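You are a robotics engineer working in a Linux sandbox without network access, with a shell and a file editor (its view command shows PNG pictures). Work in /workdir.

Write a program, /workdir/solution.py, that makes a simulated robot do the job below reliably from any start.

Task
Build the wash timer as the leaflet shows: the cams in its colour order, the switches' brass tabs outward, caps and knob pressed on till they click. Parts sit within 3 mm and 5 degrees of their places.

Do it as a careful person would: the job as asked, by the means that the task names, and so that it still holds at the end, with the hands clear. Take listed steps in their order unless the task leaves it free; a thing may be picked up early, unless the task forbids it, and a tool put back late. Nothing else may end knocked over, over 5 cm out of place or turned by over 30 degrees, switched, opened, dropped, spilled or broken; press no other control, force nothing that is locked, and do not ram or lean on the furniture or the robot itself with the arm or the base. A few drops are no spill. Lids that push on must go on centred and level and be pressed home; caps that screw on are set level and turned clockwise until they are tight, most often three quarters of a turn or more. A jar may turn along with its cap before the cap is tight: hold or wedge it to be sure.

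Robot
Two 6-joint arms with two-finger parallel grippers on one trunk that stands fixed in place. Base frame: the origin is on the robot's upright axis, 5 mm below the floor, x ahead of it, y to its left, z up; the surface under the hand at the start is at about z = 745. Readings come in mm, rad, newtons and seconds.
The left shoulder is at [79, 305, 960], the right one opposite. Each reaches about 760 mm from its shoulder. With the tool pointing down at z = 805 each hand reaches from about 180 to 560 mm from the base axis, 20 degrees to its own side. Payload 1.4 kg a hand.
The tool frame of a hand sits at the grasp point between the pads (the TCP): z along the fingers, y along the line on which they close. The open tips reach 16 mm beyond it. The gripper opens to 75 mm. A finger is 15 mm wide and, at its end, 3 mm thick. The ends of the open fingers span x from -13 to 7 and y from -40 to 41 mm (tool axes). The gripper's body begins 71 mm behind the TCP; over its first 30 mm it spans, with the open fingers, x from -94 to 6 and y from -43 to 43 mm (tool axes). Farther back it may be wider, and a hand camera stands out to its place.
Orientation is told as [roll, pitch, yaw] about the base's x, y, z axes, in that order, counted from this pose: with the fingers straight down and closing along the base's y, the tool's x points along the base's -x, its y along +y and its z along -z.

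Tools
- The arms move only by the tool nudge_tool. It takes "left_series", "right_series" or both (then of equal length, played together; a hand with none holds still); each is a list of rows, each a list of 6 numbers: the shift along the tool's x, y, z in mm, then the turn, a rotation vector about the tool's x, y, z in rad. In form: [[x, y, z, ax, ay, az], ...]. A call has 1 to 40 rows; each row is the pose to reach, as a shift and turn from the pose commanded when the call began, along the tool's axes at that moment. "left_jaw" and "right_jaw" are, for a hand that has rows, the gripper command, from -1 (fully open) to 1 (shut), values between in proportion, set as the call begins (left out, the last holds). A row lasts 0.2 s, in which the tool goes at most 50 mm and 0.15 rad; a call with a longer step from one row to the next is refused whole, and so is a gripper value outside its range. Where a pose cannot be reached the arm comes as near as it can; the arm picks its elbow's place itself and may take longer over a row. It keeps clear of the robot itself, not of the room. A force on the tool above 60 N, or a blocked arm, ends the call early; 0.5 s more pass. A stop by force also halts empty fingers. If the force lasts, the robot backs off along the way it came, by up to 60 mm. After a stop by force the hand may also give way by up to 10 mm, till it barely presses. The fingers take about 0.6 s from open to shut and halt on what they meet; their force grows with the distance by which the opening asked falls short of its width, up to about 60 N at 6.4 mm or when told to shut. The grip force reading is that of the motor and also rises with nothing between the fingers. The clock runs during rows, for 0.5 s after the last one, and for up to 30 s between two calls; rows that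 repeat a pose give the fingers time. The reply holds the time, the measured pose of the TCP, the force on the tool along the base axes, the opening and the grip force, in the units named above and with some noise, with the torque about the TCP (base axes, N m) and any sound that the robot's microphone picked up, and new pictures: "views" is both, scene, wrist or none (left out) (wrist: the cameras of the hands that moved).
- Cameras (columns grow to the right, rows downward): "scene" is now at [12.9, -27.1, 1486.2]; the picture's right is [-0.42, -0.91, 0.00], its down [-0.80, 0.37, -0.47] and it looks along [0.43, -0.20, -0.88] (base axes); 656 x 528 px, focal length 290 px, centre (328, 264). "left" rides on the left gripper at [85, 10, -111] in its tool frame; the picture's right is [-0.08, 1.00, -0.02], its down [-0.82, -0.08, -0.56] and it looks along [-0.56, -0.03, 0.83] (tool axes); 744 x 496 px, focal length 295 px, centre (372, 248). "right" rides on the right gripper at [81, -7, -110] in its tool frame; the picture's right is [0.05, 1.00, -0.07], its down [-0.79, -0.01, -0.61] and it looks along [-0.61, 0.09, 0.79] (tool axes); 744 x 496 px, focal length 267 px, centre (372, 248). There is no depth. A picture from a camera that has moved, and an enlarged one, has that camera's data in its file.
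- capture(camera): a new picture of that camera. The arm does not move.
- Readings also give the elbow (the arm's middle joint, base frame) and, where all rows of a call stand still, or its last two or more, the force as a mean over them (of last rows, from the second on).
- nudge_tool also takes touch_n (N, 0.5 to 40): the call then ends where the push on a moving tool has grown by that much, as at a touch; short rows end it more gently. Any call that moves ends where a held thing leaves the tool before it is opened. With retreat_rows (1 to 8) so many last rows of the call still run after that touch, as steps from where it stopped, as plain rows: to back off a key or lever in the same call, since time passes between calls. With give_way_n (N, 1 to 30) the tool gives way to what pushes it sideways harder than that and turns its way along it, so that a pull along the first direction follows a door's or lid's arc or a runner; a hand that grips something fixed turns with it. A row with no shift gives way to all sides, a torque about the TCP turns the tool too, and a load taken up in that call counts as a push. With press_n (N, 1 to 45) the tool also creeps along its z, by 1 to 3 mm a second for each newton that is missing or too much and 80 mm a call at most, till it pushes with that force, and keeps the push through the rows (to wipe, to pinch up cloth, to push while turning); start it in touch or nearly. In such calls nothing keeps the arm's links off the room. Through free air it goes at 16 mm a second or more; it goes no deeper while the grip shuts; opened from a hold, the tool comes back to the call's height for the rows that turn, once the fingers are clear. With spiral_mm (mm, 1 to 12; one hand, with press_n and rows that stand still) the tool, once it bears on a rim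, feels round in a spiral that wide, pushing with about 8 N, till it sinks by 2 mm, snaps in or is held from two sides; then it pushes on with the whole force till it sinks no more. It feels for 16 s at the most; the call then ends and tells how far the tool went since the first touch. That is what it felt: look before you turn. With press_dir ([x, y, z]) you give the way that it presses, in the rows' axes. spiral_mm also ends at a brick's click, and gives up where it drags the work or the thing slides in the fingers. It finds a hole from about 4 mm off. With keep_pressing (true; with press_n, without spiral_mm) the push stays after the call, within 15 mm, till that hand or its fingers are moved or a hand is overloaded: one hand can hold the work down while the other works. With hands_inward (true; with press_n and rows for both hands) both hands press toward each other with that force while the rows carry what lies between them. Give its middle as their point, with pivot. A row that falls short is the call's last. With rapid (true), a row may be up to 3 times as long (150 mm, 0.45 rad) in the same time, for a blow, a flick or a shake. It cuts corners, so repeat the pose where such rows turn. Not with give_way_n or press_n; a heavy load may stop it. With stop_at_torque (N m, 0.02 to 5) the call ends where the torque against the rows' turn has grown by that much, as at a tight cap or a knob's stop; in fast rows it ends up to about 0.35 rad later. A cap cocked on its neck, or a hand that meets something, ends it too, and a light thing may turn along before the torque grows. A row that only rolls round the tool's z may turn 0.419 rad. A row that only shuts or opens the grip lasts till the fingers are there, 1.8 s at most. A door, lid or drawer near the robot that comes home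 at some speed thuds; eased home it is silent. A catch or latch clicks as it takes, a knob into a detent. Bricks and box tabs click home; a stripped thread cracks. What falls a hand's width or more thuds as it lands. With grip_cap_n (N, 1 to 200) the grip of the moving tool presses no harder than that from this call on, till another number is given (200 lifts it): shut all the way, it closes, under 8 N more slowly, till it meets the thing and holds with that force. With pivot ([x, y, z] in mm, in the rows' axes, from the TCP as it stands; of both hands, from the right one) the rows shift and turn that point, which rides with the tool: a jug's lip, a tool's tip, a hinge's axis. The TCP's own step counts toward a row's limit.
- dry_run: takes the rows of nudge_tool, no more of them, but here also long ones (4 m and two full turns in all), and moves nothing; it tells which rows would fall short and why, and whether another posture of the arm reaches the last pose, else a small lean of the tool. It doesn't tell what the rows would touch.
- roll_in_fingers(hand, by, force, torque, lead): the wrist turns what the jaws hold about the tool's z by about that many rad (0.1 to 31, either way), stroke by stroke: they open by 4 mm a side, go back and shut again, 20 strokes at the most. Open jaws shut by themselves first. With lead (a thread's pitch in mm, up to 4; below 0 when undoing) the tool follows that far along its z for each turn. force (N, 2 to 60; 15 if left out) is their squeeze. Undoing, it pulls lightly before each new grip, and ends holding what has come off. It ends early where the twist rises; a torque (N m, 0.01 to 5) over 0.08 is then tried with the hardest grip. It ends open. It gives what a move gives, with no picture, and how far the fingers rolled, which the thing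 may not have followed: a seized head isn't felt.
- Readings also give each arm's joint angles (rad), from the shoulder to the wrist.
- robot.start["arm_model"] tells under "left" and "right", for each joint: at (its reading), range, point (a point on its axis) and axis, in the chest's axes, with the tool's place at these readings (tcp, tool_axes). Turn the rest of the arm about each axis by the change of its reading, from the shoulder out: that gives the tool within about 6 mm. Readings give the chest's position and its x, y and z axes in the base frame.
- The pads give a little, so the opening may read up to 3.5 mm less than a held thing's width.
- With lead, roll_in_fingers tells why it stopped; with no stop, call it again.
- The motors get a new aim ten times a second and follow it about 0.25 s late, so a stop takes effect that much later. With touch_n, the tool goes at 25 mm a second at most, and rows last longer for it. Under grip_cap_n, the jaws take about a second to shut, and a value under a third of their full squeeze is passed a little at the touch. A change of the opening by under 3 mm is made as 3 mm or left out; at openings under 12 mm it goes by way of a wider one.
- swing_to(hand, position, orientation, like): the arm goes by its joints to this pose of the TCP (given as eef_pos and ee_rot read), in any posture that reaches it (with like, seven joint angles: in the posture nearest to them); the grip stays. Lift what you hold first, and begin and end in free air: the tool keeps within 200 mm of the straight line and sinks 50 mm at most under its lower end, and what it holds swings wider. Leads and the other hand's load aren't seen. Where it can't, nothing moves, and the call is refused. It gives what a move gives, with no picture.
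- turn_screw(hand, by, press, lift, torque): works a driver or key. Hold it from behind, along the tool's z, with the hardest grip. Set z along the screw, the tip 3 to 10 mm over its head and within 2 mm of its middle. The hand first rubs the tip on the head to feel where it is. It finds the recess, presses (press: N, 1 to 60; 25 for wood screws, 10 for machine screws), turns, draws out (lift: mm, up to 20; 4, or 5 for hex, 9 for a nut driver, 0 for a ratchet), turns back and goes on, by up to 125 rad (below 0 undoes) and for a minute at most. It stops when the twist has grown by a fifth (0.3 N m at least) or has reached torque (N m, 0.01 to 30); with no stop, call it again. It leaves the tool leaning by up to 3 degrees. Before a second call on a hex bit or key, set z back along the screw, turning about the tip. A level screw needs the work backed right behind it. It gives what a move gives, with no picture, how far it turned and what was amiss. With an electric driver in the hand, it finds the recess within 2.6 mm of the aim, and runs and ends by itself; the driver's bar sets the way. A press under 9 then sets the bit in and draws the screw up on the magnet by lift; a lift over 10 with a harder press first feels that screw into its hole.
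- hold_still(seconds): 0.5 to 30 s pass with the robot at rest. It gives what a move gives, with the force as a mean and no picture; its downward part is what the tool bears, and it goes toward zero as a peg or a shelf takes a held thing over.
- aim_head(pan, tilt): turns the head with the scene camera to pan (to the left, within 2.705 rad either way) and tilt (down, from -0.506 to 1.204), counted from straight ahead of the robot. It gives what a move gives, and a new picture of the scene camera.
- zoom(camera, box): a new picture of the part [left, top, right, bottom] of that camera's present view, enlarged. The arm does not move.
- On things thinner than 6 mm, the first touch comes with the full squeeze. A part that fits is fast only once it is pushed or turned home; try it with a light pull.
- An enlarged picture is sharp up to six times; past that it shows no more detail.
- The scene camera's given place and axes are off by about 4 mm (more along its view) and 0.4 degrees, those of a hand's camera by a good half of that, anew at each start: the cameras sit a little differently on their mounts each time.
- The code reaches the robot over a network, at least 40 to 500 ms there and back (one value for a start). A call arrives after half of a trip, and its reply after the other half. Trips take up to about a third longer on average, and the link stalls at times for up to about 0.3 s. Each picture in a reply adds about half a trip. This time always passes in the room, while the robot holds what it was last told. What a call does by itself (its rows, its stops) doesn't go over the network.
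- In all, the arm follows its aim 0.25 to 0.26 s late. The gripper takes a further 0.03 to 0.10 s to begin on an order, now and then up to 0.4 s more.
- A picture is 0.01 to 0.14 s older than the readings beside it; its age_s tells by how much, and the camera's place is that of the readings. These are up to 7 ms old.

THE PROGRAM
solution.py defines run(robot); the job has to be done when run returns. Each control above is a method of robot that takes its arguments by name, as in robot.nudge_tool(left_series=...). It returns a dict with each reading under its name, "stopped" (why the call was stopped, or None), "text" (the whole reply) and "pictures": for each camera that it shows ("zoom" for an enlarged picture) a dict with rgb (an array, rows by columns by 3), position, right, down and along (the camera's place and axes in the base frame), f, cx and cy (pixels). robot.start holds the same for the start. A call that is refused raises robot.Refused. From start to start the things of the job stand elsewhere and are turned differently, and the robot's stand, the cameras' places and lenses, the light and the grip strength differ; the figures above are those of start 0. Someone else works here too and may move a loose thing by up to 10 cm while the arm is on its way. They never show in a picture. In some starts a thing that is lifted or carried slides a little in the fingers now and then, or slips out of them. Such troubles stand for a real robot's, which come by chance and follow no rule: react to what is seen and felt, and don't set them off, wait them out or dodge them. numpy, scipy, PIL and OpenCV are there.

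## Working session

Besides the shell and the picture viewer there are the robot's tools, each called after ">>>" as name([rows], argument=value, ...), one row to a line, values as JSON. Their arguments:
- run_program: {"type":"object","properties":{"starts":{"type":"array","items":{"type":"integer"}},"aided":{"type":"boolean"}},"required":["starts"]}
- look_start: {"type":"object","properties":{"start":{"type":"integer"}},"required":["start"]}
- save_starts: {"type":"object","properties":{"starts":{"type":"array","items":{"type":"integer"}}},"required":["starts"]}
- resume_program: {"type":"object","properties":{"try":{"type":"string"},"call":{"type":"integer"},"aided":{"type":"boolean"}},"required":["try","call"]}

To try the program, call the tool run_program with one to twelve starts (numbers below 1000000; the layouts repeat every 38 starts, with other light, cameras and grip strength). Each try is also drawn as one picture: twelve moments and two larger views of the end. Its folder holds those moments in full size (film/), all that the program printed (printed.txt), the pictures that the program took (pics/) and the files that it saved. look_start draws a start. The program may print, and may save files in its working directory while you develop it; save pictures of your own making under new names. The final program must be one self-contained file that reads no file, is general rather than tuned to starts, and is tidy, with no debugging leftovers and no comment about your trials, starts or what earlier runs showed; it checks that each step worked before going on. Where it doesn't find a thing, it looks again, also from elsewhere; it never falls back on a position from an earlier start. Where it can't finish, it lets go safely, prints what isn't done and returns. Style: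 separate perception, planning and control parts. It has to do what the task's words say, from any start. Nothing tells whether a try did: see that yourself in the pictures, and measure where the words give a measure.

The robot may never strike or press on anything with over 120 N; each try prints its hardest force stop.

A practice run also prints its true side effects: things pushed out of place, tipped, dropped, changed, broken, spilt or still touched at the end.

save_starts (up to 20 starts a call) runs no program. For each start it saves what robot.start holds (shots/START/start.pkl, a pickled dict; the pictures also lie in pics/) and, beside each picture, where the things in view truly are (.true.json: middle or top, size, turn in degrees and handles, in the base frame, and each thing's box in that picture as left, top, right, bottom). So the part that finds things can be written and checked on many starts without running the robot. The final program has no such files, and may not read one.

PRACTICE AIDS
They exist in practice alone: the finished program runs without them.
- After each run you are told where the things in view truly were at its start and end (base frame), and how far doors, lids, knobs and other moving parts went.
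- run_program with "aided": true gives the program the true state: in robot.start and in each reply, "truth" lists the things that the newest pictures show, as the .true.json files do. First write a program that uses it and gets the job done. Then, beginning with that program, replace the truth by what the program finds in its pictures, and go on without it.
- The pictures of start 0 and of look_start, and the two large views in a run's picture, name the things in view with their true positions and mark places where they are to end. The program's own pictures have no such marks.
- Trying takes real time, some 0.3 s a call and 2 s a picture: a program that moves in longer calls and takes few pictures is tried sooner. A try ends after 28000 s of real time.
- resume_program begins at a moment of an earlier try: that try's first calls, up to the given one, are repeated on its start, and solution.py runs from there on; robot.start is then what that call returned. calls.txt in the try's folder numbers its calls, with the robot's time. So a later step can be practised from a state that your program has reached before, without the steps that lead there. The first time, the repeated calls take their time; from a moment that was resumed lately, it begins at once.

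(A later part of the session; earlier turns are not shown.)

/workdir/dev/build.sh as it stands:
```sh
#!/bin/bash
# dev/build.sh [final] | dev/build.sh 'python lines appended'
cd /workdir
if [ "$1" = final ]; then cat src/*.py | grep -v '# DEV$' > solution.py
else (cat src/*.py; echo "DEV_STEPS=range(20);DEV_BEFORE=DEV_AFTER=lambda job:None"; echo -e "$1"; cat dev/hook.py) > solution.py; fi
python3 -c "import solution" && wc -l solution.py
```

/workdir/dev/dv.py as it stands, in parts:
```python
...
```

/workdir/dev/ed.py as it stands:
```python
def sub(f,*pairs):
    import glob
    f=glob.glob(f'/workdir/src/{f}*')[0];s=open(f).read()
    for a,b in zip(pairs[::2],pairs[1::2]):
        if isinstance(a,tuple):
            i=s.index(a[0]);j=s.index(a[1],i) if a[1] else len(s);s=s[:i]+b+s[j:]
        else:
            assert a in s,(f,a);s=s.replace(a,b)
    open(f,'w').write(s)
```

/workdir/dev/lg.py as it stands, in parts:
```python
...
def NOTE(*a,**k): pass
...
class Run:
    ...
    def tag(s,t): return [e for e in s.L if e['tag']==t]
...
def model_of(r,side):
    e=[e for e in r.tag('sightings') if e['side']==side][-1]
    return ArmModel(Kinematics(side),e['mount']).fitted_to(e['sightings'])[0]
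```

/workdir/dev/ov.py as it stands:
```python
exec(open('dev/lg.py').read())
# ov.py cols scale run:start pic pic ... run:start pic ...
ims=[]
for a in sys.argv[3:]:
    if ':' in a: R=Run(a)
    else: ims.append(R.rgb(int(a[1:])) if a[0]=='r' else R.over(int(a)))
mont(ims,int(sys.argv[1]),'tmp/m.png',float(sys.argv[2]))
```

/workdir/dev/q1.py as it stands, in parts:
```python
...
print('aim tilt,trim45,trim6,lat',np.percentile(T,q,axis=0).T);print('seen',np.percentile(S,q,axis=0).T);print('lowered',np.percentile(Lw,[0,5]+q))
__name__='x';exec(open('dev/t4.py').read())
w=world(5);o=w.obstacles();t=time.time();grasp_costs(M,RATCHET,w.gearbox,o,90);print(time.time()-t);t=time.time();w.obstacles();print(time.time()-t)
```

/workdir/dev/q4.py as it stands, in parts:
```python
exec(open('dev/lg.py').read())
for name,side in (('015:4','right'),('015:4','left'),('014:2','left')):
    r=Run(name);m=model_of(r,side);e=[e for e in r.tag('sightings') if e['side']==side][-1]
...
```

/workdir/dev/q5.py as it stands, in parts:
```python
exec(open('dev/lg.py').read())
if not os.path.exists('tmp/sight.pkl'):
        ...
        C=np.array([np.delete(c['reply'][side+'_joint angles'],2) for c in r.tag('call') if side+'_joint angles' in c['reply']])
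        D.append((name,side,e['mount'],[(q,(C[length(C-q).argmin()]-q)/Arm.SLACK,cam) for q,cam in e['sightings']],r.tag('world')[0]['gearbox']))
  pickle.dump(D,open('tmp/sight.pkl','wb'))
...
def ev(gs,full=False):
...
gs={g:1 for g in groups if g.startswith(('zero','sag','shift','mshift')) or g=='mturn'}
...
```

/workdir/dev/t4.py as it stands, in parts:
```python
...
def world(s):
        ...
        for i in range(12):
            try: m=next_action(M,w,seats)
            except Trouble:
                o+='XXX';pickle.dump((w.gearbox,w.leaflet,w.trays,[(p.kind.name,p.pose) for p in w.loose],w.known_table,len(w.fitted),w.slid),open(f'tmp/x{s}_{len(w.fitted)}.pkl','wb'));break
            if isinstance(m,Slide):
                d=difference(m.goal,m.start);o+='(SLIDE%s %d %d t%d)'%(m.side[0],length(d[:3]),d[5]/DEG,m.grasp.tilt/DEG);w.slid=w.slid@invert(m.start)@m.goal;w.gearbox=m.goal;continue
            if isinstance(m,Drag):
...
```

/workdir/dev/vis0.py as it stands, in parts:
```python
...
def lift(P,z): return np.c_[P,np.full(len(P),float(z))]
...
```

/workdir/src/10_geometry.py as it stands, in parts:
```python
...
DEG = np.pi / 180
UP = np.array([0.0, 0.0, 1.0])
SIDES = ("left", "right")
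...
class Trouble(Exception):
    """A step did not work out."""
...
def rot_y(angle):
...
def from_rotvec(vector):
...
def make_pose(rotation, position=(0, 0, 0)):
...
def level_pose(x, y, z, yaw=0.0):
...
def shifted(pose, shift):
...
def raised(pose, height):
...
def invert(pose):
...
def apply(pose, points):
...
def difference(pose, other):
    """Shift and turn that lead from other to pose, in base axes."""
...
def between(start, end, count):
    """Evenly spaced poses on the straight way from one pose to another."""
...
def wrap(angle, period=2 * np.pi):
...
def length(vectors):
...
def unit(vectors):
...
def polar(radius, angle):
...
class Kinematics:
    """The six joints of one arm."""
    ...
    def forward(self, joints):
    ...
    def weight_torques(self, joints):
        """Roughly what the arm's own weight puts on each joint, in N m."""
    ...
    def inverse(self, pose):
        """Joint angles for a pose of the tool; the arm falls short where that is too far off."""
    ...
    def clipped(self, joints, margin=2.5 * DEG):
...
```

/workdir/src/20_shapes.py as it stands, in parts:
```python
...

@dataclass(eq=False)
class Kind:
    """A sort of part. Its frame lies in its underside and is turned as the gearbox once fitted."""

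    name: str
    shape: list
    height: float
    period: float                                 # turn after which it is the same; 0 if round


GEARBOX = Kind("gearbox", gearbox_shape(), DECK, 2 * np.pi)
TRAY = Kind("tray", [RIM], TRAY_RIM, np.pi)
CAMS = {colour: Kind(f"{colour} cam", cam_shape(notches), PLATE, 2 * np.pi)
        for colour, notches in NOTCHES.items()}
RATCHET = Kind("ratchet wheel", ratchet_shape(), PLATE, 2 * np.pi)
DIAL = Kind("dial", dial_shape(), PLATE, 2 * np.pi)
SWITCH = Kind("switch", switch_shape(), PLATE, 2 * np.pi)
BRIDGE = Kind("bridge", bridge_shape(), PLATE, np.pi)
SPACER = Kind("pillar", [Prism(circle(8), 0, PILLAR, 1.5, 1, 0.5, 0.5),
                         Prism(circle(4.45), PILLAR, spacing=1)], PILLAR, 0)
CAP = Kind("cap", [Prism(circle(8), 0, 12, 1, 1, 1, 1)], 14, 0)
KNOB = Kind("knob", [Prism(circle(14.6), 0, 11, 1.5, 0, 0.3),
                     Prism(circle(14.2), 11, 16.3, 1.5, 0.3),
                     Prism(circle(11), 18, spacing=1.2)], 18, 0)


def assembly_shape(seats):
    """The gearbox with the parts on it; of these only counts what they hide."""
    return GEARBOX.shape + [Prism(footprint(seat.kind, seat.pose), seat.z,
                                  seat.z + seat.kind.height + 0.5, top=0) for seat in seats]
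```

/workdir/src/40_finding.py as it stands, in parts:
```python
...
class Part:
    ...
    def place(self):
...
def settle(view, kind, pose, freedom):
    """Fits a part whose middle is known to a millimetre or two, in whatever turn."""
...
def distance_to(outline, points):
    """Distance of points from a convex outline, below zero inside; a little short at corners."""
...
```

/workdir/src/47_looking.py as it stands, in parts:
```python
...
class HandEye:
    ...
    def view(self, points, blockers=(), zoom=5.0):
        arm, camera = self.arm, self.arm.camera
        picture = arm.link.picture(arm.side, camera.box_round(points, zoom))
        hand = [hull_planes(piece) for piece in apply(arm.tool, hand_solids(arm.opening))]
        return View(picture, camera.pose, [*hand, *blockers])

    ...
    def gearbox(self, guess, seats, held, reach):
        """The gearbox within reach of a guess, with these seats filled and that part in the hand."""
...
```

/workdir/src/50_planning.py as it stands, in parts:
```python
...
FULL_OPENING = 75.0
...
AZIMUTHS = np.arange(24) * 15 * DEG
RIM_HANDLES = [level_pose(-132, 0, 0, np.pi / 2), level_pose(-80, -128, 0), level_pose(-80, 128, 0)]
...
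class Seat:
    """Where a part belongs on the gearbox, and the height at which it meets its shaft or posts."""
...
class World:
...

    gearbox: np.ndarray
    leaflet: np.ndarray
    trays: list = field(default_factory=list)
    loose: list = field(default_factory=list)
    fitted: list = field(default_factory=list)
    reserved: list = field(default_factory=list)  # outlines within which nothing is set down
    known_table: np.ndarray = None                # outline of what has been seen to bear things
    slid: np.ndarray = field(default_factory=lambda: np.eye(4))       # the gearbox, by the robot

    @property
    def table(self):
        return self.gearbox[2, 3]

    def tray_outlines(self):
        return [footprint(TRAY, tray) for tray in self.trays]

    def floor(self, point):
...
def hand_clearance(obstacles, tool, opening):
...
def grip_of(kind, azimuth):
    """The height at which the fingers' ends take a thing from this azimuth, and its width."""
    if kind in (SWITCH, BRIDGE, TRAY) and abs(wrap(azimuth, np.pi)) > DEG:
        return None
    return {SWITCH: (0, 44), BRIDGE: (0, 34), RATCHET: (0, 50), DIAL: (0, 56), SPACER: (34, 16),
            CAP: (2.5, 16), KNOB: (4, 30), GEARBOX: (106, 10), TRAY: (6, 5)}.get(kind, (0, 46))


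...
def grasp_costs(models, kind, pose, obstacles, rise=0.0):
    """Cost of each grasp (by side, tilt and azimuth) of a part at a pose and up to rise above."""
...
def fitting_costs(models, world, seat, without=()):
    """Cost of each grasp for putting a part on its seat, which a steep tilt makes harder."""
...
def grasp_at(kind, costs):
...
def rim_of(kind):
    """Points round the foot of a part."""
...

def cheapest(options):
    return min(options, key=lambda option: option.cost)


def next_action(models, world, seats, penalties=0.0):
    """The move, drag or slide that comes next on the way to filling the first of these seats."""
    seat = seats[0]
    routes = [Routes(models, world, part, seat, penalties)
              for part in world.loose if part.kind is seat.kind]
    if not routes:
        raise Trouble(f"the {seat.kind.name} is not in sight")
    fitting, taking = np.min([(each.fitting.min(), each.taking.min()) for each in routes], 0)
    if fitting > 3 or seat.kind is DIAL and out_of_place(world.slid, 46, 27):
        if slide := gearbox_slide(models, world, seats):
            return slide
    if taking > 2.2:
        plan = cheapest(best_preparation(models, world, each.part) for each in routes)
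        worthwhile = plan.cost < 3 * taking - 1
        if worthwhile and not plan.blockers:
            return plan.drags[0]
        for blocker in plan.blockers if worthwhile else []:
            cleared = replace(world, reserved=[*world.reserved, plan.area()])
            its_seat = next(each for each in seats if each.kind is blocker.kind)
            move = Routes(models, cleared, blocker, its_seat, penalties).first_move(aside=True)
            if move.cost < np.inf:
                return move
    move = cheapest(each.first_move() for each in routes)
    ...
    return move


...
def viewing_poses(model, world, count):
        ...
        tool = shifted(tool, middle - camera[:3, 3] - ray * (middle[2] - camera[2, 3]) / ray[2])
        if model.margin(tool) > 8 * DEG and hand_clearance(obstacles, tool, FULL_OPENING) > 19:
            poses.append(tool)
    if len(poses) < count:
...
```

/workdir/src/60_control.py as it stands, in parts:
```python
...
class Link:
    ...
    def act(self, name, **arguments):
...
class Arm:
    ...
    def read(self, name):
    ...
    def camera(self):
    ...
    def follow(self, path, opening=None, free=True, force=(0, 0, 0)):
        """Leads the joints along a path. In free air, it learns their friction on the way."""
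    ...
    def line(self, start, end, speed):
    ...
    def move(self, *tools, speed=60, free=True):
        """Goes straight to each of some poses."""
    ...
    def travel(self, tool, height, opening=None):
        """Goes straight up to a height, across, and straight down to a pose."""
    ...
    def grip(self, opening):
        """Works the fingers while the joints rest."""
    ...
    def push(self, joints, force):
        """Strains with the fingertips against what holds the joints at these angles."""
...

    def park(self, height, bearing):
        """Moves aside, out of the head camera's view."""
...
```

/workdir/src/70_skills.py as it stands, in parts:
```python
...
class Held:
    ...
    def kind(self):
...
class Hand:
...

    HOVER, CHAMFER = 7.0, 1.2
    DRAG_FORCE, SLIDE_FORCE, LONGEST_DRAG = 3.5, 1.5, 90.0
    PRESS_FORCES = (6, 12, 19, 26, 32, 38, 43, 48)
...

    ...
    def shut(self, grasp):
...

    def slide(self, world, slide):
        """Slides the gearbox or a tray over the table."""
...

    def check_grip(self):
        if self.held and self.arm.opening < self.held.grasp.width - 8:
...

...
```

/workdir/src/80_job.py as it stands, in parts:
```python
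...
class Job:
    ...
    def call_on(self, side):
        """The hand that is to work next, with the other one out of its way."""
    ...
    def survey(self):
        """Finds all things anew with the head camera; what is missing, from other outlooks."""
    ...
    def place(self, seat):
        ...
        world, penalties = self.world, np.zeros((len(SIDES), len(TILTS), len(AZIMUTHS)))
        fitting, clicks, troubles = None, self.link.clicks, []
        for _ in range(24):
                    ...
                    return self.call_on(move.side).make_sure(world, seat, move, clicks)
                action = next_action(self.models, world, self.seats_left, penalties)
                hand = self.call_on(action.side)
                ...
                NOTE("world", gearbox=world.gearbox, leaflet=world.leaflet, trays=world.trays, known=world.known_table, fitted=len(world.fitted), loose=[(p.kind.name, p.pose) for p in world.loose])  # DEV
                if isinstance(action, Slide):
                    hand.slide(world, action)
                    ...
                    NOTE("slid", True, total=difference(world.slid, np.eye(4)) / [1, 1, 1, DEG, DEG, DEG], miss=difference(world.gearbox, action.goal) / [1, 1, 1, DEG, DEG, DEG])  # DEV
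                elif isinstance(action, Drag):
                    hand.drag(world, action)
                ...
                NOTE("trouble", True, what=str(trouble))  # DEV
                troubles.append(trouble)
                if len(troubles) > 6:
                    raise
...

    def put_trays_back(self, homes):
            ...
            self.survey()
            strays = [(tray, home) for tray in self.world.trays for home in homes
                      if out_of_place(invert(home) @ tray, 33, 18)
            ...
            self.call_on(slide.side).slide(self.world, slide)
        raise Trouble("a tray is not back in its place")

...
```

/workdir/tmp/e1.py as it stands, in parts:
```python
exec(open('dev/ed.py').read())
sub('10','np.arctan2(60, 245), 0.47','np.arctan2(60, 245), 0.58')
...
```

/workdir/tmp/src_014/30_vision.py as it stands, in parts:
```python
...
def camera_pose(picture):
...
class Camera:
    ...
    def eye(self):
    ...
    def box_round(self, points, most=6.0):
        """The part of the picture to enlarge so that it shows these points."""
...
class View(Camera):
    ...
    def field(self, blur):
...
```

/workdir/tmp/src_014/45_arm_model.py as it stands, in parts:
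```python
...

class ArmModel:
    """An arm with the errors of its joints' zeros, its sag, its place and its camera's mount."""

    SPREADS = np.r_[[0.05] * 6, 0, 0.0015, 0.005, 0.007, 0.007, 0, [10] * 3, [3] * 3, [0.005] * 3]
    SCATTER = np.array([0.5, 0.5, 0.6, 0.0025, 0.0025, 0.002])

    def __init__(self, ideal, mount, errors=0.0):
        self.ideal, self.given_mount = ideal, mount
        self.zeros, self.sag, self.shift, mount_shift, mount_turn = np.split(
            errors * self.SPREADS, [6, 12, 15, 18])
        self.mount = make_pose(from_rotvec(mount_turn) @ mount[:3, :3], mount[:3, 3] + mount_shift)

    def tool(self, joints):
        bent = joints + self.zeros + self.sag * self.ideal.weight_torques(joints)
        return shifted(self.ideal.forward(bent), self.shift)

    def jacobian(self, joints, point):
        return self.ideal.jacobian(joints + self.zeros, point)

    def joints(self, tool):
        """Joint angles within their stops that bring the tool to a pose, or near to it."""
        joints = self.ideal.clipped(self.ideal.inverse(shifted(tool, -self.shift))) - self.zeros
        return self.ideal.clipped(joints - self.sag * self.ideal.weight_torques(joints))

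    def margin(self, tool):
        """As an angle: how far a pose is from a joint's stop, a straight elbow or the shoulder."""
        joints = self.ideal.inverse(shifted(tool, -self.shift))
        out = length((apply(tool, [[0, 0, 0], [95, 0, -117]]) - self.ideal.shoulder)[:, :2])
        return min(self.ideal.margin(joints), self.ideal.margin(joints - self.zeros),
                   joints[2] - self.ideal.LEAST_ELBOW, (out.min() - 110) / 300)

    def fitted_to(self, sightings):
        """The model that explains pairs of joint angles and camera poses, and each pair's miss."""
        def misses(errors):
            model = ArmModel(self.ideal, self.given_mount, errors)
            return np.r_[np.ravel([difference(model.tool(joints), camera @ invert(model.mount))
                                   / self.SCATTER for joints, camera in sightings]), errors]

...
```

```bash
cd /workdir && sed -i "s/,r.tag('world')\[0\]\['gearbox'\]))/,[e for e in r.shows.values() if e['what']=='own'][9]['pose']))/" dev/q5.py && python3 dev/q5.py | sed 's/np.float64//g'
```

```text
293.12077023936695
[((185.1), 'tilt0'), ((249.5), 'len5'), ((275.6), 'tilt1'), ((277.7), 'slack3')]
[((176.9), 'slack0'), ((180.7), 'tilt2'), ((183.4), 'len1'), ((183.7), 'h1_4')]
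[((176.0), 'tilt2'), ((176.0), 'slack3'), ((176.3), 'len1'), ((176.6), 'len3')]
[((175.2), 'slack3'), ((175.7), 'h1_1'), ((175.8), 'h1_4'), ((175.9), 'quad3')]
[((174.8), 'h1_1'), ((175.1), 'h1_4'), ((175.2), 'gsign5'), ((175.2), 'gsign0')]
[((174.7), 'h1_4'), ((174.8), 'gsign3'), ((174.8), 'gsign5'), ((174.8), 'gsign0')]
[((174.7), 'gsign0'), ((174.7), 'gsign5'), ((174.8), 'gsign2'), ((174.8), 'gsign1')]
[((174.7), 'gsign5'), ((174.8), 'gsign2'), ((174.8), 'gsign1'), ((174.8), 'len0')]
[((174.8), 'gsign2'), ((174.8), 'gsign1'), ((174.8), 'len0'), ((174.8), 'gsign3')]
[0.88 0.85 1.01 0.74 0.76 0.78]
```

```bash
cd /workdir && cat > dev/q6.py <<'EOF'
__name__='x';exec(open('dev/q5.py').read())
for t in (1,2,3,4,6): print(t,round(ev({**gs,'tilt0':t}),1))
gs['tilt0']=3
for d,(x,r) in zip(D,ev(gs,True)): print(d[0],d[1][0],np.array([x['tilt0:%d'%a]*.03/DEG for a in range(2)]),'rms %.1f'%r.std(),end=' | ' if d[1]=='left' else '\n')
for _ in range(3):
    c=sorted((ev({**gs,g:s}),g,s) for g in groups if g not in gs for s in (.3,1));print([(round(a,1),b,s) for a,b,s in c[:5]]);gs[c[0][1]]=c[0][2]
for g in gs:
    X=np.array([[v for k,v in x.items() if k.split(':')[0]==g] for x,_ in ev(gs,True)]);print(g,X.mean(0),X.std(0),[round(ev({**gs,g:gs[g]*f})-ev(gs),1) for f in (.3,.6,1.6)])
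EOF
python3 dev/q6.py | sed 's/np.float64//g'
```

```text
1 185.1
2 185.8
3 187.2
4 188.4
6 190.3
013:0 l [-0.1 -1. ] rms 0.9 | 013:0 r [-0.2  -0.96] rms 1.0
013:13 l [ 0.31 -1.11] rms 0.7 | 013:13 r [-0.34 -0.47] rms 0.8
013:14 l [-0.08 -0.94] rms 0.8 | 013:14 r [-0.3  -0.91] rms 0.6
013:19 l [ 0.05 -1.24] rms 0.9 | 013:19 r [ 0.13 -0.91] rms 1.3
014:1 l [-0.58 -0.96] rms 0.9 | 014:1 r [-0.13 -0.95] rms 1.0
014:2 l [ 0.02 -1.2 ] rms 1.0 | 014:2 r [-0.03 -1.2 ] rms 0.8
014:3 l [ 0.24 -0.73] rms 0.6 | 014:3 r [-0.56 -0.21] rms 0.9
014:4 l [ 0.68 -1.4 ] rms 0.8 | 014:4 r [ 0.19 -1.23] rms 3.1
014:5 l [ 0.02 -1.13] rms 1.0 | 014:5 r [ 0.08 -0.37] rms 0.7
014:6 l [-0.2  -0.94] rms 0.8 | 014:6 r [-0.03 -0.53] rms 1.0
014:7 l [ 0.08 -0.93] rms 0.9 | 014:7 r [-0.33 -0.95] rms 0.9
014:8 l [ 0.02 -0.96] rms 1.0 | 014:8 r [-0.05 -1.15] rms 2.3
014:9 l [ 0.39 -0.98] rms 0.9 | 014:9 r [-0.18 -0.76] rms 0.7
014:10 l [ 0.07 -1.24] rms 0.8 | 014:10 r [-0.03 -0.71] rms 0.9
014:11 l [ 0.25 -0.34] rms 0.7 | 014:11 r [-0.65 -0.81] rms 1.0
014:12 l [-0.13 -0.74] rms 0.6 | 014:12 r [-0.19 -0.76] rms 0.6
[((178.8), 'slack0', 0.3), ((179.0), 'slack0', 1), ((180.2), 'tilt2', 0.3), ((182.8), 'tilt2', 1), ((184.3), 'h3_4', 0.3)]
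[((174.5), 'tilt2', 0.3), ((177.3), 'slack3', 0.3), ((177.5), 'tilt2', 1), ((177.9), 'h3_4', 0.3), ((177.9), 'h2_4', 0.3)]
[((173.0), 'slack3', 0.3), ((173.7), 'slack3', 1), ((173.7), 'h2_4', 0.3), ((173.8), 'quad1', 0.3), ((173.8), 'gain4', 0.3)]
mshift [-0.57  0.06 -0.16] [0.65 0.63 0.71] [(6.9), (0.1), (1.6)]
mturn [-0.1   0.28 -0.02] [0.51 0.51 0.17] [(0.1), (-0.9), (1.5)]
sag0 [0.] [0.] [(0.0), (0.0), (0.0)]
sag1 [0.59] [0.27] [(1.3), (-0.3), (0.7)]
sag2 [0.1] [0.33] [(-0.8), (-0.5), (0.7)]
sag3 [0.41] [0.49] [(0.0), (-0.1), (0.4)]
sag4 [0.77] [0.63] [(1.0), (0.6), (-0.5)]
sag5 [0.] [0.] [(0.0), (0.0), (0.0)]
shift [ 0.24 -0.12 -0.17] [0.93 0.43 0.54] [(6.4), (-0.4), (1.9)]
zero0 [0.] [0.13] [(-1.1), (-0.6), (0.8)]
zero1 [-0.] [0.11] [(-2.2), (-1.0), (0.9)]
zero2 [0.02] [0.34] [(-1.1), (-0.7), (0.8)]
zero3 [0.23] [0.82] [(4.0), (0.3), (0.5)]
zero4 [0.1] [0.46] [(-0.2), (-0.6), (0.8)]
zero5 [0.03] [0.82] [(3.9), (0.2), (0.5)]
tilt0 [-0.03 -0.5  -0.03] [0.16 0.16 0.07] [(-2.0), (-1.7), (2.0)]
slack0 [0.86] [0.83] [(3.5), (1.2), (-0.2)]
tilt2 [0.07 0.   0.15] [0.66 0.02 0.77] [(1.7), (0.1), (0.8)]
slack3 [0.73] [0.6] [(1.1), (0.5), (-0.0)]
```

```bash
cd /workdir
cp src/45_arm_model.py tmp/old_arm_model.py && cat > tmp/e2.py <<'EOF'
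exec(open('dev/ed.py').read())
sub('45',('class ArmModel:','    def fitted_to'),'''class ArmModel:
    """An arm with the errors of its joints' zeros, its sag, its foot and its camera's mount."""

    USUAL = np.r_[[0] * 6, 0, 0.0009, 0.0007, 0.003, 0.005, 0, 0, 0, 0, 0, -0.015, 0, [0] * 6]
    SPREADS = np.r_[0.01, 0.01, 0.015, 0.045, 0.03, 0.045, 0, 0.0005, 0.0015, 0.004, 0.004, 0,
                    8, 6, 6, 0.005, 0.005, 0, 3, 3, 3, 0.004, 0.004, 0.004]
    SCATTER = np.array([0.5, 0.5, 0.6, 0.0025, 0.0025, 0.002])

    def __init__(self, ideal, mount, errors=0.0):
        self.ideal, self.given_mount = ideal, mount
        self.zeros, self.sag, foot, camera = np.split(self.USUAL + errors * self.SPREADS, 4)
        self.foot = make_pose(from_rotvec(foot[3:]), foot[:3])
        self.foot[:3, 3] += ideal.shoulder - self.foot[:3, :3] @ ideal.shoulder
        self.from_foot = invert(self.foot)
        self.mount = make_pose(from_rotvec(camera[3:]) @ mount[:3, :3], mount[:3, 3] + camera[:3])

    def tool(self, joints):
        bent = joints + self.zeros + self.sag * self.ideal.weight_torques(joints)
        return self.foot @ self.ideal.forward(bent)

    def jacobian(self, joints, point):
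        return np.kron(np.eye(2), self.foot[:3, :3]) @ self.ideal.jacobian(joints + self.zeros, point)

    def joints(self, tool):
        """Joint angles within their stops that bring the tool to a pose, or near to it."""
        joints = self.ideal.clipped(self.ideal.inverse(self.from_foot @ tool)) - self.zeros
        return self.ideal.clipped(joints - self.sag * self.ideal.weight_torques(joints))

    def margin(self, tool):
        """As an angle: how far a pose is from a joint's stop, a straight elbow or the shoulder."""
        joints = self.ideal.inverse(self.from_foot @ tool)
        out = length((apply(tool, [[0, 0, 0], [95, 0, -117]]) - self.ideal.shoulder)[:, :2])
        return min(self.ideal.margin(joints), self.ideal.margin(joints - self.zeros),
                   joints[2] - self.ideal.LEAST_ELBOW, (out.min() - 110) / 300)

''')
EOF
python3 tmp/e2.py && cat > dev/q7.py <<'EOF'
exec(open('dev/lg.py').read())
New=ArmModel;exec(open('tmp/old_arm_model.py').read().replace('ArmModel','Old'))
for name in ['013:%d'%s for s in (0,13,14,19)]+['014:%d'%s for s in (2,3,6,7,9,10,11,12)]+['015:4']:
    r=Run(name);F=r.tag('follow');out=''
    for side in SIDES:
        e=[e for e in r.tag('sightings') if e['side']==side][-1]
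        ms,ws=zip(*[C(Kinematics(side),e['mount']).fitted_to(e['sightings']) for C in (Old,New)]);O=[[],[]];H=[[],[]]
        for s in r.shows.values():
            f=[f for f in F if f['n']<s['n']][-1]
            if f['side']!=side: continue
            for m,o,h in zip(ms,O,H):
                if s['what']=='lying' and s['score']>.7 and abs(s['guess'][2,0])<1e-9:
                    o.append(difference(m.tool(f['after'])@m.mount@invert(s['cam'])@s['pose'],s['guess'])[:3])
                if s['what']=='held' and s['score']>.7 and s['kind'] in ('switch','ratchet wheel','dial'): h.append((m.mount@invert(s['cam'])@s['pose'])[1,3])
        out+=' %s worst %.1f>%.1f'%(side[0],ws[0].max(),ws[1].max())
        if len(O[0])>4:
            sd=[1.48*np.median(np.abs(o-np.median(o,0)),0) for o in O]
            out+=' sd %s>%s z %.1f>%.1f heldy %.1f>%.1f'%(sd[0].round(1),sd[1].round(1),*[np.median(o,0)[2] for o in O],*[np.median(h) if h else 9 for h in H])
        else: out+=str([(m.mount-m.given_mount)[:3,3] for m in ms])+str(ws[1])
    print(name,out)
EOF
python3 dev/q7.py
```

```text
013:0  l worst 3.6>3.1 sd [0.4 1.7 1. ]>[0.8 1.4 0.6] z -3.4>0.3 heldy -0.1>-0.0 r worst 6.3>2.7 sd [2.4 6.6 1.5]>[1.9 3.9 1.6] z 1.5>0.9 heldy -0.1>-0.1
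013:13  l worst 8.1>1.5 sd [1.3 0.4 1.2]>[2.  0.1 0.6] z -4.6>1.0 heldy 0.2>0.2 r worst 5.9>1.8 sd [2.3 1.1 1.9]>[2.2 1.4 0.8] z 1.2>0.4 heldy -0.1>-0.1
013:14  l worst 7.4>2.1 sd [1.2 1.8 0.8]>[0.9 0.7 0.3] z -1.1>-0.1 heldy -0.0>-0.1 r worst 6.5>1.4 sd [1.9 2.3 0.9]>[2.3 2.1 1.2] z -0.7>0.3 heldy -0.0>-0.1
013:19  l worst 7.8>3.6 sd [0.1 0.8 0.2]>[0.8 0.8 0.7] z -4.8>0.0 heldy 0.1>-0.1 r worst 7.0>5.1 sd [2.5 3.1 0.9]>[2.6 2.6 0.7] z 0.7>-0.3 heldy 0.1>0.1
014:2  l worst 10.4>4.2 sd [1.7 0.9 0.7]>[0.7 0.4 0.5] z -1.3>1.2 heldy 9.0>9.0 r worst 7.4>2.0 sd [1.3 2.2 1.8]>[1.4 1.7 0.5] z 1.3>0.4 heldy 0.4>0.4
014:3  l worst 7.1>1.3 sd [1.5 0.7 0.7]>[1.4 0.4 0.1] z -0.4>1.0 heldy 0.4>0.5 r worst 4.8>2.3 sd [2.2 2.2 1.4]>[1.4 2.2 1.5] z 0.9>1.1 heldy -0.2>-0.1
014:6  l worst 4.9>2.7 sd [2.6 1.3 0.4]>[2.1 0.8 0.8] z -2.2>-0.9 heldy 0.3>0.0 r worst 4.6>4.6 sd [2.5 2.1 1.2]>[2.3 1.9 0.7] z 0.5>0.4 heldy -0.0>0.0
014:7  l worst 5.2>3.2 sd [3.6 0.8 0.2]>[3.1 0.3 0.3] z -0.2>0.7 heldy 0.2>0.2 r worst 9.7>2.7 sd [2.3 4.9 3. ]>[1.9 3.8 1.1] z 1.2>0.5 heldy 0.1>0.1
014:9  l worst 6.4>2.2 sd [1.2 2.1 0.8]>[1.4 0.5 0.2] z -3.5>-0.3 heldy -0.1>-0.2 r worst 6.1>1.7 sd [4.  5.  2.1]>[4.1 3.9 1.4] z 1.8>1.5 heldy -0.1>-0.1
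014:10  l worst 7.4>2.7 sd [1.  4.4 1.4]>[1.2 2.2 0.3] z -0.8>0.9 heldy -0.2>-0.1 r worst 5.9>2.1 sd [2.5 1.4 2.1]>[1.6 1.6 0.9] z -0.5>0.6 heldy 0.5>0.5
014:11  l worst 3.4>2.5 sd [1.6 2.6 1.6]>[1.4 1.5 0.7] z 0.5>0.3 heldy -0.4>-0.3 r worst 7.0>3.5 sd [0.9 1.5 2.5]>[0.9 1.5 0.8] z -3.2>0.8 heldy -0.0>-0.3
014:12  l worst 2.9>1.6 sd [1.1 1.5 1.4]>[1.6 1.8 0.9] z 1.1>0.4 heldy -0.1>-0.1 r worst 3.8>1.5 sd [1.2 1.2 0.5]>[0.7 1.7 0.4] z -1.9>0.5 heldy 0.2>0.1
015:4  l worst 15.1>2.3[array([-2.17,  0.91,  1.23]), array([-2.49,  1.54,  2.05])][1.85 1.93 1.7  2.31 1.94 1.2  0.89 1.41 1.47 0.59] r worst 10.6>11.8[array([-1.89,  0.97, -5.4 ]), array([-2.34,  1.32, -5.4 ])][ 3.73  2.23  2.52 11.84  1.2   1.75  1.37  7.62  2.82  1.93]
```

```bash
cd /workdir && cat > dev/q8.py <<'EOF'
exec(open('dev/lg.py').read())
A=[]
for name in sys.argv[1:]:
    r=Run(name);mounts={e['side']:e['mount'] for e in r.tag('sightings')};last=None
    for c in r.tag('call'):
        if 'left_eef_pos' in c['reply']:
            if c['name']=='zoom': print('zoom has readings')
            last=c['reply']
        if c['name']=='zoom' and c['args']['camera']!='scene':
            s=c['args']['camera'];T=make_pose(Rotation.from_euler('xyz',last[s+'_ee_rot']).as_matrix()@rot_y(np.pi),last[s+'_eef_pos'])
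            d=difference(camera_pose(c['reply']['pictures']['zoom']),T@mounts[s]);A.append((last[s+'_joint angles'][3]/DEG,length(d[:3]),length(d[3:])/DEG))
            if A[-1][1]>2 and len(sys.argv)<3: print(name,c['n'],np.array(A[-1]),d[:3])
A=np.array(A);print(c['reply'].keys() if c['name']=='zoom' else '')
for lo,hi in((0,36),(36,40),(40,45),(45,55),(55,70),(70,180)):
    B=A[(A[:,0]>=lo)&(A[:,0]<hi)]
    if len(B): print(lo,hi,len(B),np.percentile(B[:,1],[50,90,99,100]),np.percentile(B[:,2],[50,90,99,100]))
EOF
python3 dev/q8.py 015:4; python3 dev/q8.py 013:{0,13,14,19} 014:{2,3,4,5,6,7,8,9,11,12}
```

```text
36 40 9 [0.42 0.59 0.66 0.67] [0.07 0.12 0.12 0.12]
40 45 3 [0.4  0.61 0.66 0.66] [0.07 0.11 0.12 0.12]
45 55 1 [0.64 0.64 0.64 0.64] [0.11 0.11 0.11 0.11]
55 70 4 [0.49 0.58 0.58 0.58] [0.14 0.2  0.21 0.22]
70 180 12 [0.38 0.58 0.63 0.64] [0.09 0.11 0.12 0.12]
dict_keys(['stopped', '4.00 times; it has an f, cx and cy of its own', 'pictures'])
0 36 164 [0.44 0.97 2.48 2.73] [0.11 0.22 0.54 0.6 ]
36 40 75 [0.52 1.11 1.9  1.92] [0.13 0.3  0.4  0.42]
40 45 116 [0.44 0.74 1.7  1.72] [0.11 0.18 0.26 0.26]
45 55 342 [0.42 0.71 1.66 6.77] [0.1  0.18 0.28 0.77]
55 70 555 [0.42 0.71 1.62 4.98] [0.09 0.16 0.25 0.51]
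70 180 2682 [0.42 0.74 1.53 6.84] [0.1  0.17 0.32 0.69]
```

```bash
cd /workdir && sed -i "s/(('015:4','right'),('015:4','left'),('014:2','left'))/(('015:4','right'),('014:8','right'))/" dev/q4.py && python3 dev/q4.py && python3 dev/ov.py 2 0.9 015:4 29 33 38 80
```

```text
015:4 right
[31 19 86 46 89  1] [ 1.  1. -1. -1.  1.  1.] cam [-0.4 -3.7 -0.9] [-0.57 -0.12 -0.09] gb [ 1.4  0.8 -1.3]
[ -7   6 102  78  60 -96] [-0.8 -1.   1.   1.  -1.  -1. ] cam [ 0.4  0.5 -0.5] [ 0.01 -0.19  0.23] gb [0.5 0.3 1.2]
[ 40  34  67  82  98 -93] [ 1.  1. -1.  1.  1.  1.] cam [-0.6 -1.5  0.8] [ 0.05 -0.    0.04] gb [ 0.5  1.8 -0.6]
[ 21  55  37  82  63 -66] [-1.   1.  -1.   0.6 -1.   1. ] cam [5.7 3.6 2.6] [-0.07  0.17 -0.41] gb [-5.3 -4.1 -2.9]
[ 18   3 116  49  65 -52] [-1. -1.  1. -1.  1.  1.] cam [-0.1  0.9  0.1] [0.03 0.06 0.08] gb [-0.5 -0.4 -0.2]
[ 57  27  87  49 107  40] [ 1.  1. -1.  1.  1.  1.] cam [-0.3  0.5  0.8] [ 0.12 -0.03  0.08] gb [ 0.3  0.5 -0.5]
[ 37  -5 124  46 111  49] [-1. -1.  1. -1.  1.  1.] cam [ 0.7  0.6 -0.3] [ 0.13 -0.02 -0.08] gb [-0.4  0.5  0.6]
[ 39  55  37  81 115  67] [ 0.5  1.  -1.   1.   1.   1. ] cam [ 2.7 -1.8 -2.7] [-0.31  0.07 -0.07] gb [-2.8  0.5  1.8]
[ 65  -4 112  77 117  97] [ 1. -1.  1.  1.  1.  1.] cam [0.5 0.8 1.3] [ 0.08 -0.04  0.03] gb [-0.3 -0.3 -1.2]
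[ 31  27  77  79  78 108] [-1.  1. -1. -1. -1.  1.] cam [-0.5 -0.4  1. ] [ 0.08  0.11 -0.03] gb [-0.1  0.9 -0.6]
014:8 right
[24 28 72 52 94  8] [ 1.  1. -1. -1.  1.  1.] cam [-0.8 -2.2 -0.3] [-0.2  -0.13  0.04] gb [ 1.4  1.2 -0.4]
[  33   26   75   77  100 -103] [ 1. -1.  1.  1.  1. -1.] cam [ 0.9 -0.9  1. ] [ 0.13 -0.23  0.02] gb [ 0.3  1.6 -0.1]
[  0  -3 108  69  62 -74] [-1. -1.  1. -1. -1.  1.] cam [0.2 0.4 0.1] [ 0.04 -0.03 -0.09] gb [ 0.3 -0.3  0.1]
[ 18  33  72  69  62 -71] [ 1.  1. -1. -1.  1.  1.] cam [-0.7 -0.9 -0. ] [-0.02  0.18  0.37] gb [-1.1  1.4 -0.3]
[-12  47  39  80  65 -55] [-1.  1. -1.  1.  1.  1.] cam [0.1 0.4 1. ] [-0.14  0.25 -0.  ] gb [-1.9 -1.4 -0.6]
[  4  -9 115  49  91   2] [ 0.8 -1.   1.  -1.   1.   1. ] cam [ 0.3  0.8 -0.3] [ 0.23 -0.04 -0.11] gb [0.2 1.2 0.7]
[ 49  -2 108  49  98  16] [ 1.  1. -1.  1.  1.  1.] cam [0.1 1.  0.1] [-0.05  0.02  0.07] gb [-0.4 -1.1 -0.3]
[ 28  57  32  78 113  53] [-0.8  1.  -1.   1.   1.   1. ] cam [ 1.1 -2.3 -8.8] [-0.46  0.69 -0.18] gb [-3.5  0.4  7.6]
[ 50  11  93  83 118  94] [ 1. -1.  1.  1.  1.  1.] cam [ 0.2  0.4 -0. ] [ 0.11 -0.08 -0.14] gb [0.7 0.9 0. ]
[10 26 75 80 78 99] [-1.  1. -1. -1. -1.  1.] cam [-0.2  0.3  0.3] [ 0.07  0.02 -0.01] gb [ 0.2  0.2 -0. ]
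```

View /workdir/tmp/m.png

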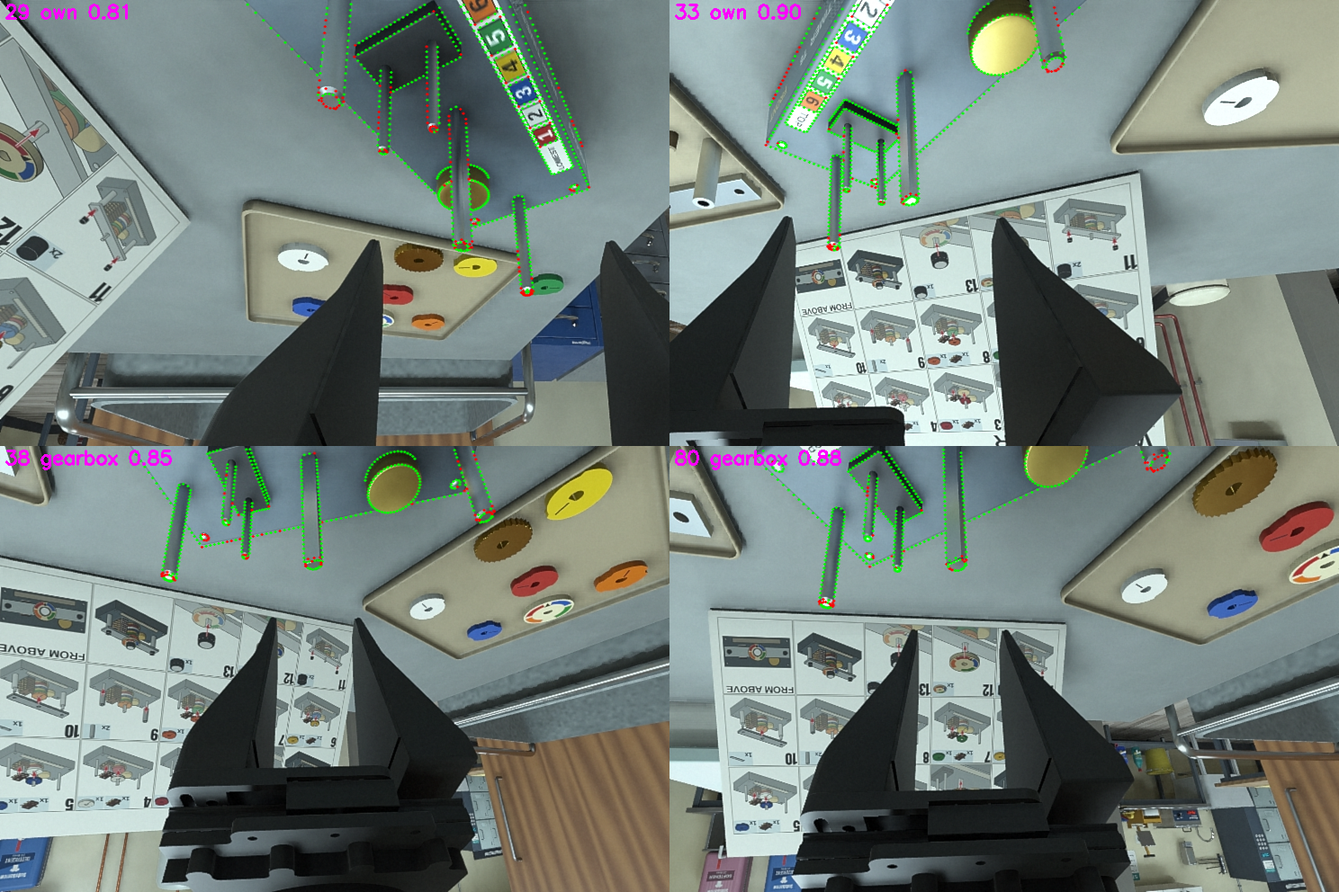

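```bash
cd /workdir && cat > tmp/e3.py <<'EOF'
exec(open('dev/ed.py').read())
sub('50','''    slid: np.ndarray = field(default_factory=lambda: np.eye(4))       # the gearbox, by the robot
''','',
('@dataclass\nclass Slide:','def cheapest('),'''@dataclass
class Relocation:
    """Hold the gearbox by its shaft or a tray by its rim, and take it to another place."""

    cost: float
    grasp: Grasp
    handle: np.ndarray                            # where it is held, as a pose in its frame
    start: np.ndarray
    goal: np.ndarray

    @property
    def side(self):
        return self.grasp.side

    def tool(self, pose):
        return pose @ self.handle @ self.grasp.pose


def gearbox_goals(world):
    """Poses to which the gearbox has a clear way, each with a cost for how far off it is."""
    others = replace(world, gearbox=raised(world.gearbox, -500)).obstacles()

    def gaps(pose):
        return others.gaps(apply(pose, rim_of(GEARBOX)))

    allowed = np.minimum(gaps(world.gearbox) - 1, 15)
    shifts = [(0, 0), *(polar(distance, heading * DEG) for distance in (30, 60, 90, 125, 160)
                        for heading in range(120, 241, 20))]
    for shift, turn in product(shifts, (0, -0.4, 0.4, -0.8, 0.8)):
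        goal = shifted(world.gearbox @ level_pose(0, 0, 0, turn), [*shift, 0])
        on_table = distance_to(world.known_table, apply(goal, rim_of(GEARBOX))).max() < 10
        if on_table and all((gaps(pose) >= allowed).all() for pose in between(world.gearbox, goal, 8)):
            yield length(shift) / 150 + abs(turn) + (20 - gaps(goal).min()) / 10, goal


def gearbox_relocation(models, world, seats):
    """Where to take the gearbox so that the seats are easy to fill; None if that gains little."""
    firsts = {(seat.x, seat.kind is BRIDGE): k for k, seat in reversed(list(enumerate(seats)))}
    stack = max([76, *(seat.z + seat.kind.height for seat in world.fitted if seat.x == 0)])
    handle = level_pose(0, 0, stack + 3)
    on_corner = np.abs(np.abs(wrap(AZIMUTHS, np.pi)) - 30 * DEG) < 25 * DEG       # of the flat

    def effort(pose, cost=0.0, limit=np.inf):
        for k in firsts.values():
            if cost < limit:
                then = replace(world, gearbox=pose, fitted=world.fitted + seats[:k], loose=[])
                cost += min(fitting_costs(models, then, seats[k]).min(), 20)
        return cost

    def holding(pose):
        obstacles = replace(world, gearbox=pose).obstacles(seat=Seat(KNOB, 0, 0, 0))
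        return grasp_costs(models, GEARBOX, pose @ handle, obstacles) + 2 * on_corner

    best, limit, here = None, effort(world.gearbox) - 4, holding(world.gearbox)
    for cost, goal in sorted(gearbox_goals(world), key=lambda option: option[0]):
        cost = effort(goal, cost, limit)
        if cost < limit:
            costs = here + holding(goal)
            cost += costs.min() / 2
            if cost < limit:
                best, limit = Relocation(cost, grasp_at(GEARBOX, costs), handle, world.gearbox, goal), cost
    return best


def tray_relocations(models, world, homes):
    """Ways to put back those trays that have strayed from where they were."""
    obstacles = replace(world, trays=[]).obstacles()
    for tray, home, handle in product(world.trays, homes, RIM_HANDLES):
        off = difference(tray, home)
        if length(off[:2]) < 250 and (length(off[:2]) > 33 or abs(off[5]) > 18 * DEG):
            costs = sum(grasp_costs(models, TRAY, pose @ handle, obstacles) for pose in (tray, home))
            yield Relocation(costs.min(), grasp_at(TRAY, costs), handle, tray, home)


''',
('    if fitting > 3 or seat.kind is DIAL','    if taking > 2.2'),'''    if may_relocate and (fitting > 5 or not world.fitted):
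        if relocation := gearbox_relocation(models, world, seats):
            return relocation
''','def next_action(models, world, seats, penalties=0.0):','def next_action(models, world, seats, penalties, may_relocate):',
'The move, drag or slide that comes','What comes',
'''        if model.margin(tool) > 8 * DEG and hand_clearance(obstacles, tool, FULL_OPENING) > 19:
''','''        if (model.margin(tool) > 8 * DEG and model.joints(tool)[2] > 47 * DEG
                and hand_clearance(obstacles, tool, FULL_OPENING) > 19):
''','GEARBOX: (106, 10)','GEARBOX: (0, 10)','TRAY: (6, 5)','TRAY: (6, 4)')
sub('60','''    def park(self''','''    def lift(self, height):
        """Lifts a load of unknown weight by about this much. Gives the force that bears it."""
        goal = raised(self.tool, height)
        for weight in range(2, 15):
            self.follow(self.line(self.tool, goal, 20), free=False, force=weight * UP)
            NOTE("lift", True, weight=weight, miss=difference(self.tool, goal) / [1, 1, 1, DEG, DEG, DEG])  # DEV
            if self.tool[2, 3] > goal[2, 3] - 3:
                break
        return weight * UP

    def park(self''')
sub('47','''        arm, camera = self.arm, self.arm.camera
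        picture = arm.link.picture(arm.side, camera.box_round(points, zoom))
''','''        """An enlarged view of some points, taken when the arm has come to rest."""
        arm = self.arm
        for last_try in (False, False, True):
            camera = arm.camera
            picture = arm.link.picture(arm.side, camera.box_round(points, zoom))
            crept = length(picture["position"] - apply(arm.read_pose, arm.model.given_mount[:3, 3]))
            if crept < 1.3 or last_try:
                break
            arm.link.act("hold_still", seconds=0.5)
''')
sub('70',('    def slide(self, world, slide):','    def check_grip'),'''    def relocate(self, world, plan):
        """Carries the gearbox just clear of the table, or slides a tray over it."""
        arm, pose, opening = self.arm, plan.start, 36
        self.travel(world, raised(plan.tool(pose), 65), opening)
        if plan.grasp.kind is GEARBOX:
            pose = self.eye.gearbox(pose, world.fitted, None, 15)
        arm.settle(raised(plan.tool(pose), 50), 3.0)
        arm.move(plan.tool(pose), speed=20, free=False)
        NOTE("down", True, miss=difference(plan.tool(pose), arm.tool) / [1, 1, 1, DEG, DEG, DEG])  # DEV
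        self.shut(plan.grasp)
        end = plan.goal @ invert(plan.start) @ arm.tool
        try:
            if plan.grasp.kind is GEARBOX:
                force = arm.lift(12)
                arm.follow(arm.line(arm.tool, raised(end, 12), 25), free=False, force=force)
                NOTE("carried", True, w=arm.opening, miss=difference(arm.tool, end) / [1, 1, 1, DEG, DEG, DEG])  # DEV
            else:
                force = self.TRAY_FORCE * unit(difference(end, arm.tool)[:3])
            arm.follow(arm.line(arm.tool, end, 15), free=False, force=force)
            arm.push(arm.model.joints(raised(arm.tool, end[2, 3] - arm.tool[2, 3])), np.zeros(3))
            NOTE("slid", True, w=arm.opening, way=difference(plan.goal, plan.start) / [1, 1, 1, DEG, DEG, DEG], miss=difference(arm.tool, end) / [1, 1, 1, DEG, DEG, DEG])  # DEV
        finally:
            arm.grip(opening)
        arm.move(raised(arm.tool, 55), speed=40, free=False)

''','SLIDE_FORCE','TRAY_FORCE')
sub('80',('                if isinstance(action, Slide):','                elif isinstance(action, Drag)'),
'''                if isinstance(action, Relocation):
                    relocations += 1
                    hand.relocate(world, action)
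                    self.survey()
                    NOTE("slid", True, miss=difference(world.gearbox, action.goal) / [1, 1, 1, DEG, DEG, DEG])  # DEV
''','fitting, clicks, troubles = None, self.link.clicks, []','fitting, clicks, troubles, relocations = None, self.link.clicks, 0, 0',
'self.seats_left, penalties)','self.seats_left, penalties, relocations < 4)',
'''                troubles.append(trouble)
                if len(troubles) > 6:''','''                troubles += 1
                if troubles > 8:''',
('            strays = [(tray, home)','        raise Trouble("a tray'),'''            plans = list(tray_relocations(self.models, self.world, homes))
            if not plans:
                return
            plan = cheapest(plans)
            if plan.cost == np.inf:
                break
            self.call_on(plan.side).relocate(self.world, plan)
''')
s=open('dev/t4.py').read()
s=s.replace('isinstance(m,Slide)','isinstance(m,Relocation)').replace('w.slid=w.slid@invert(m.start)@m.goal;','').replace(',w.slid)',')').replace('next_action(M,w,seats)','next_action(M,w,seats,0,True)')
open('dev/t4.py','w').write(s)
EOF
python3 tmp/e3.py && dev/build.sh 'DEV_STEPS=[0]' && export OMP_NUM_THREADS=1 OPENBLAS_NUM_THREADS=1 && (python3 dev/t4.py 1 4 5 8 0 2 3 6 7 9 > tmp/a.txt 2>&1 & python3 dev/t4.py 10 11 12 13 14 15 16 17 18 19 > tmp/b.txt 2>&1; wait; cat tmp/a.txt tmp/b.txt)
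```

```text
2465 solution.py
1 9 
4 18 rat:(SLIDEr 59 0 t18)L10R10 swi:(dr30 t30)R10
5 23 rat:(SLIDEr 90 0 t18)L42R10 bri:[capR26][capR18](dr209 t50)(dr130 t38)(dr90 t30)R18
8 37 rat:(SLIDEr 90 -45 t18)L18R10 gre:(dl110 t34)L26R10 swi:(dr30 t30)R10 bri:[capR26][capR18][knoR26](dr190 t42)(dr130 t30)R-12R10
0 18 gre:(dl130 t42)L-24R10 bri:(dr30 t30)R0
2 19 bri:(dr29 t30)R0
3 7 bri:(dr50 t30)R-24R10
6 11 swi:(dr30 t30)R10 bri:[capR18](dr50 t30)R32R10
7 27 rat:(SLIDEr 90 22 t10)L0R10 bri:(dr50 t30)R26R10
9 8 bri:(dr50 t30)R37R10
10 24 rat:(SLIDEr 60 45 t10)L10R10 swi:(dr30 t30)R10 bri:[knoR37][capR37](dr210 t42)(dr130 t30)R32R10
11 35 pil:R26 bri:[capR26](dr170 t34)R37L10
12 33 dia:(dl30 t50)L42L10
13 18 swi:(dr30 t30)R10R10 swi:(dr30 t30)R10
14 22 rat:(SLIDEr 60 45 t18)L10 bri:[knoR32][capR32](dr190 t50)(dr130 t38)(dr70 t30)R26R10
15 17 rat:(SLIDEl 59 0 t18)L37L10 swi:(dr30 t30)R10 swi:(dr30 t30)R10 bri:(dr90 t30)R18
16 40 swi:(dr30 t30)R10R18 pil:R26 bri:[capR0]!(dr130 t30)R32R10 cap:R26
17 11 pil:R26 bri:(dr90 t30)R10
18 6 bri:(dr50 t30)R-24R10
19 9 swi:(dr30 t30)R10 bri:(dr30 t30)R10
```

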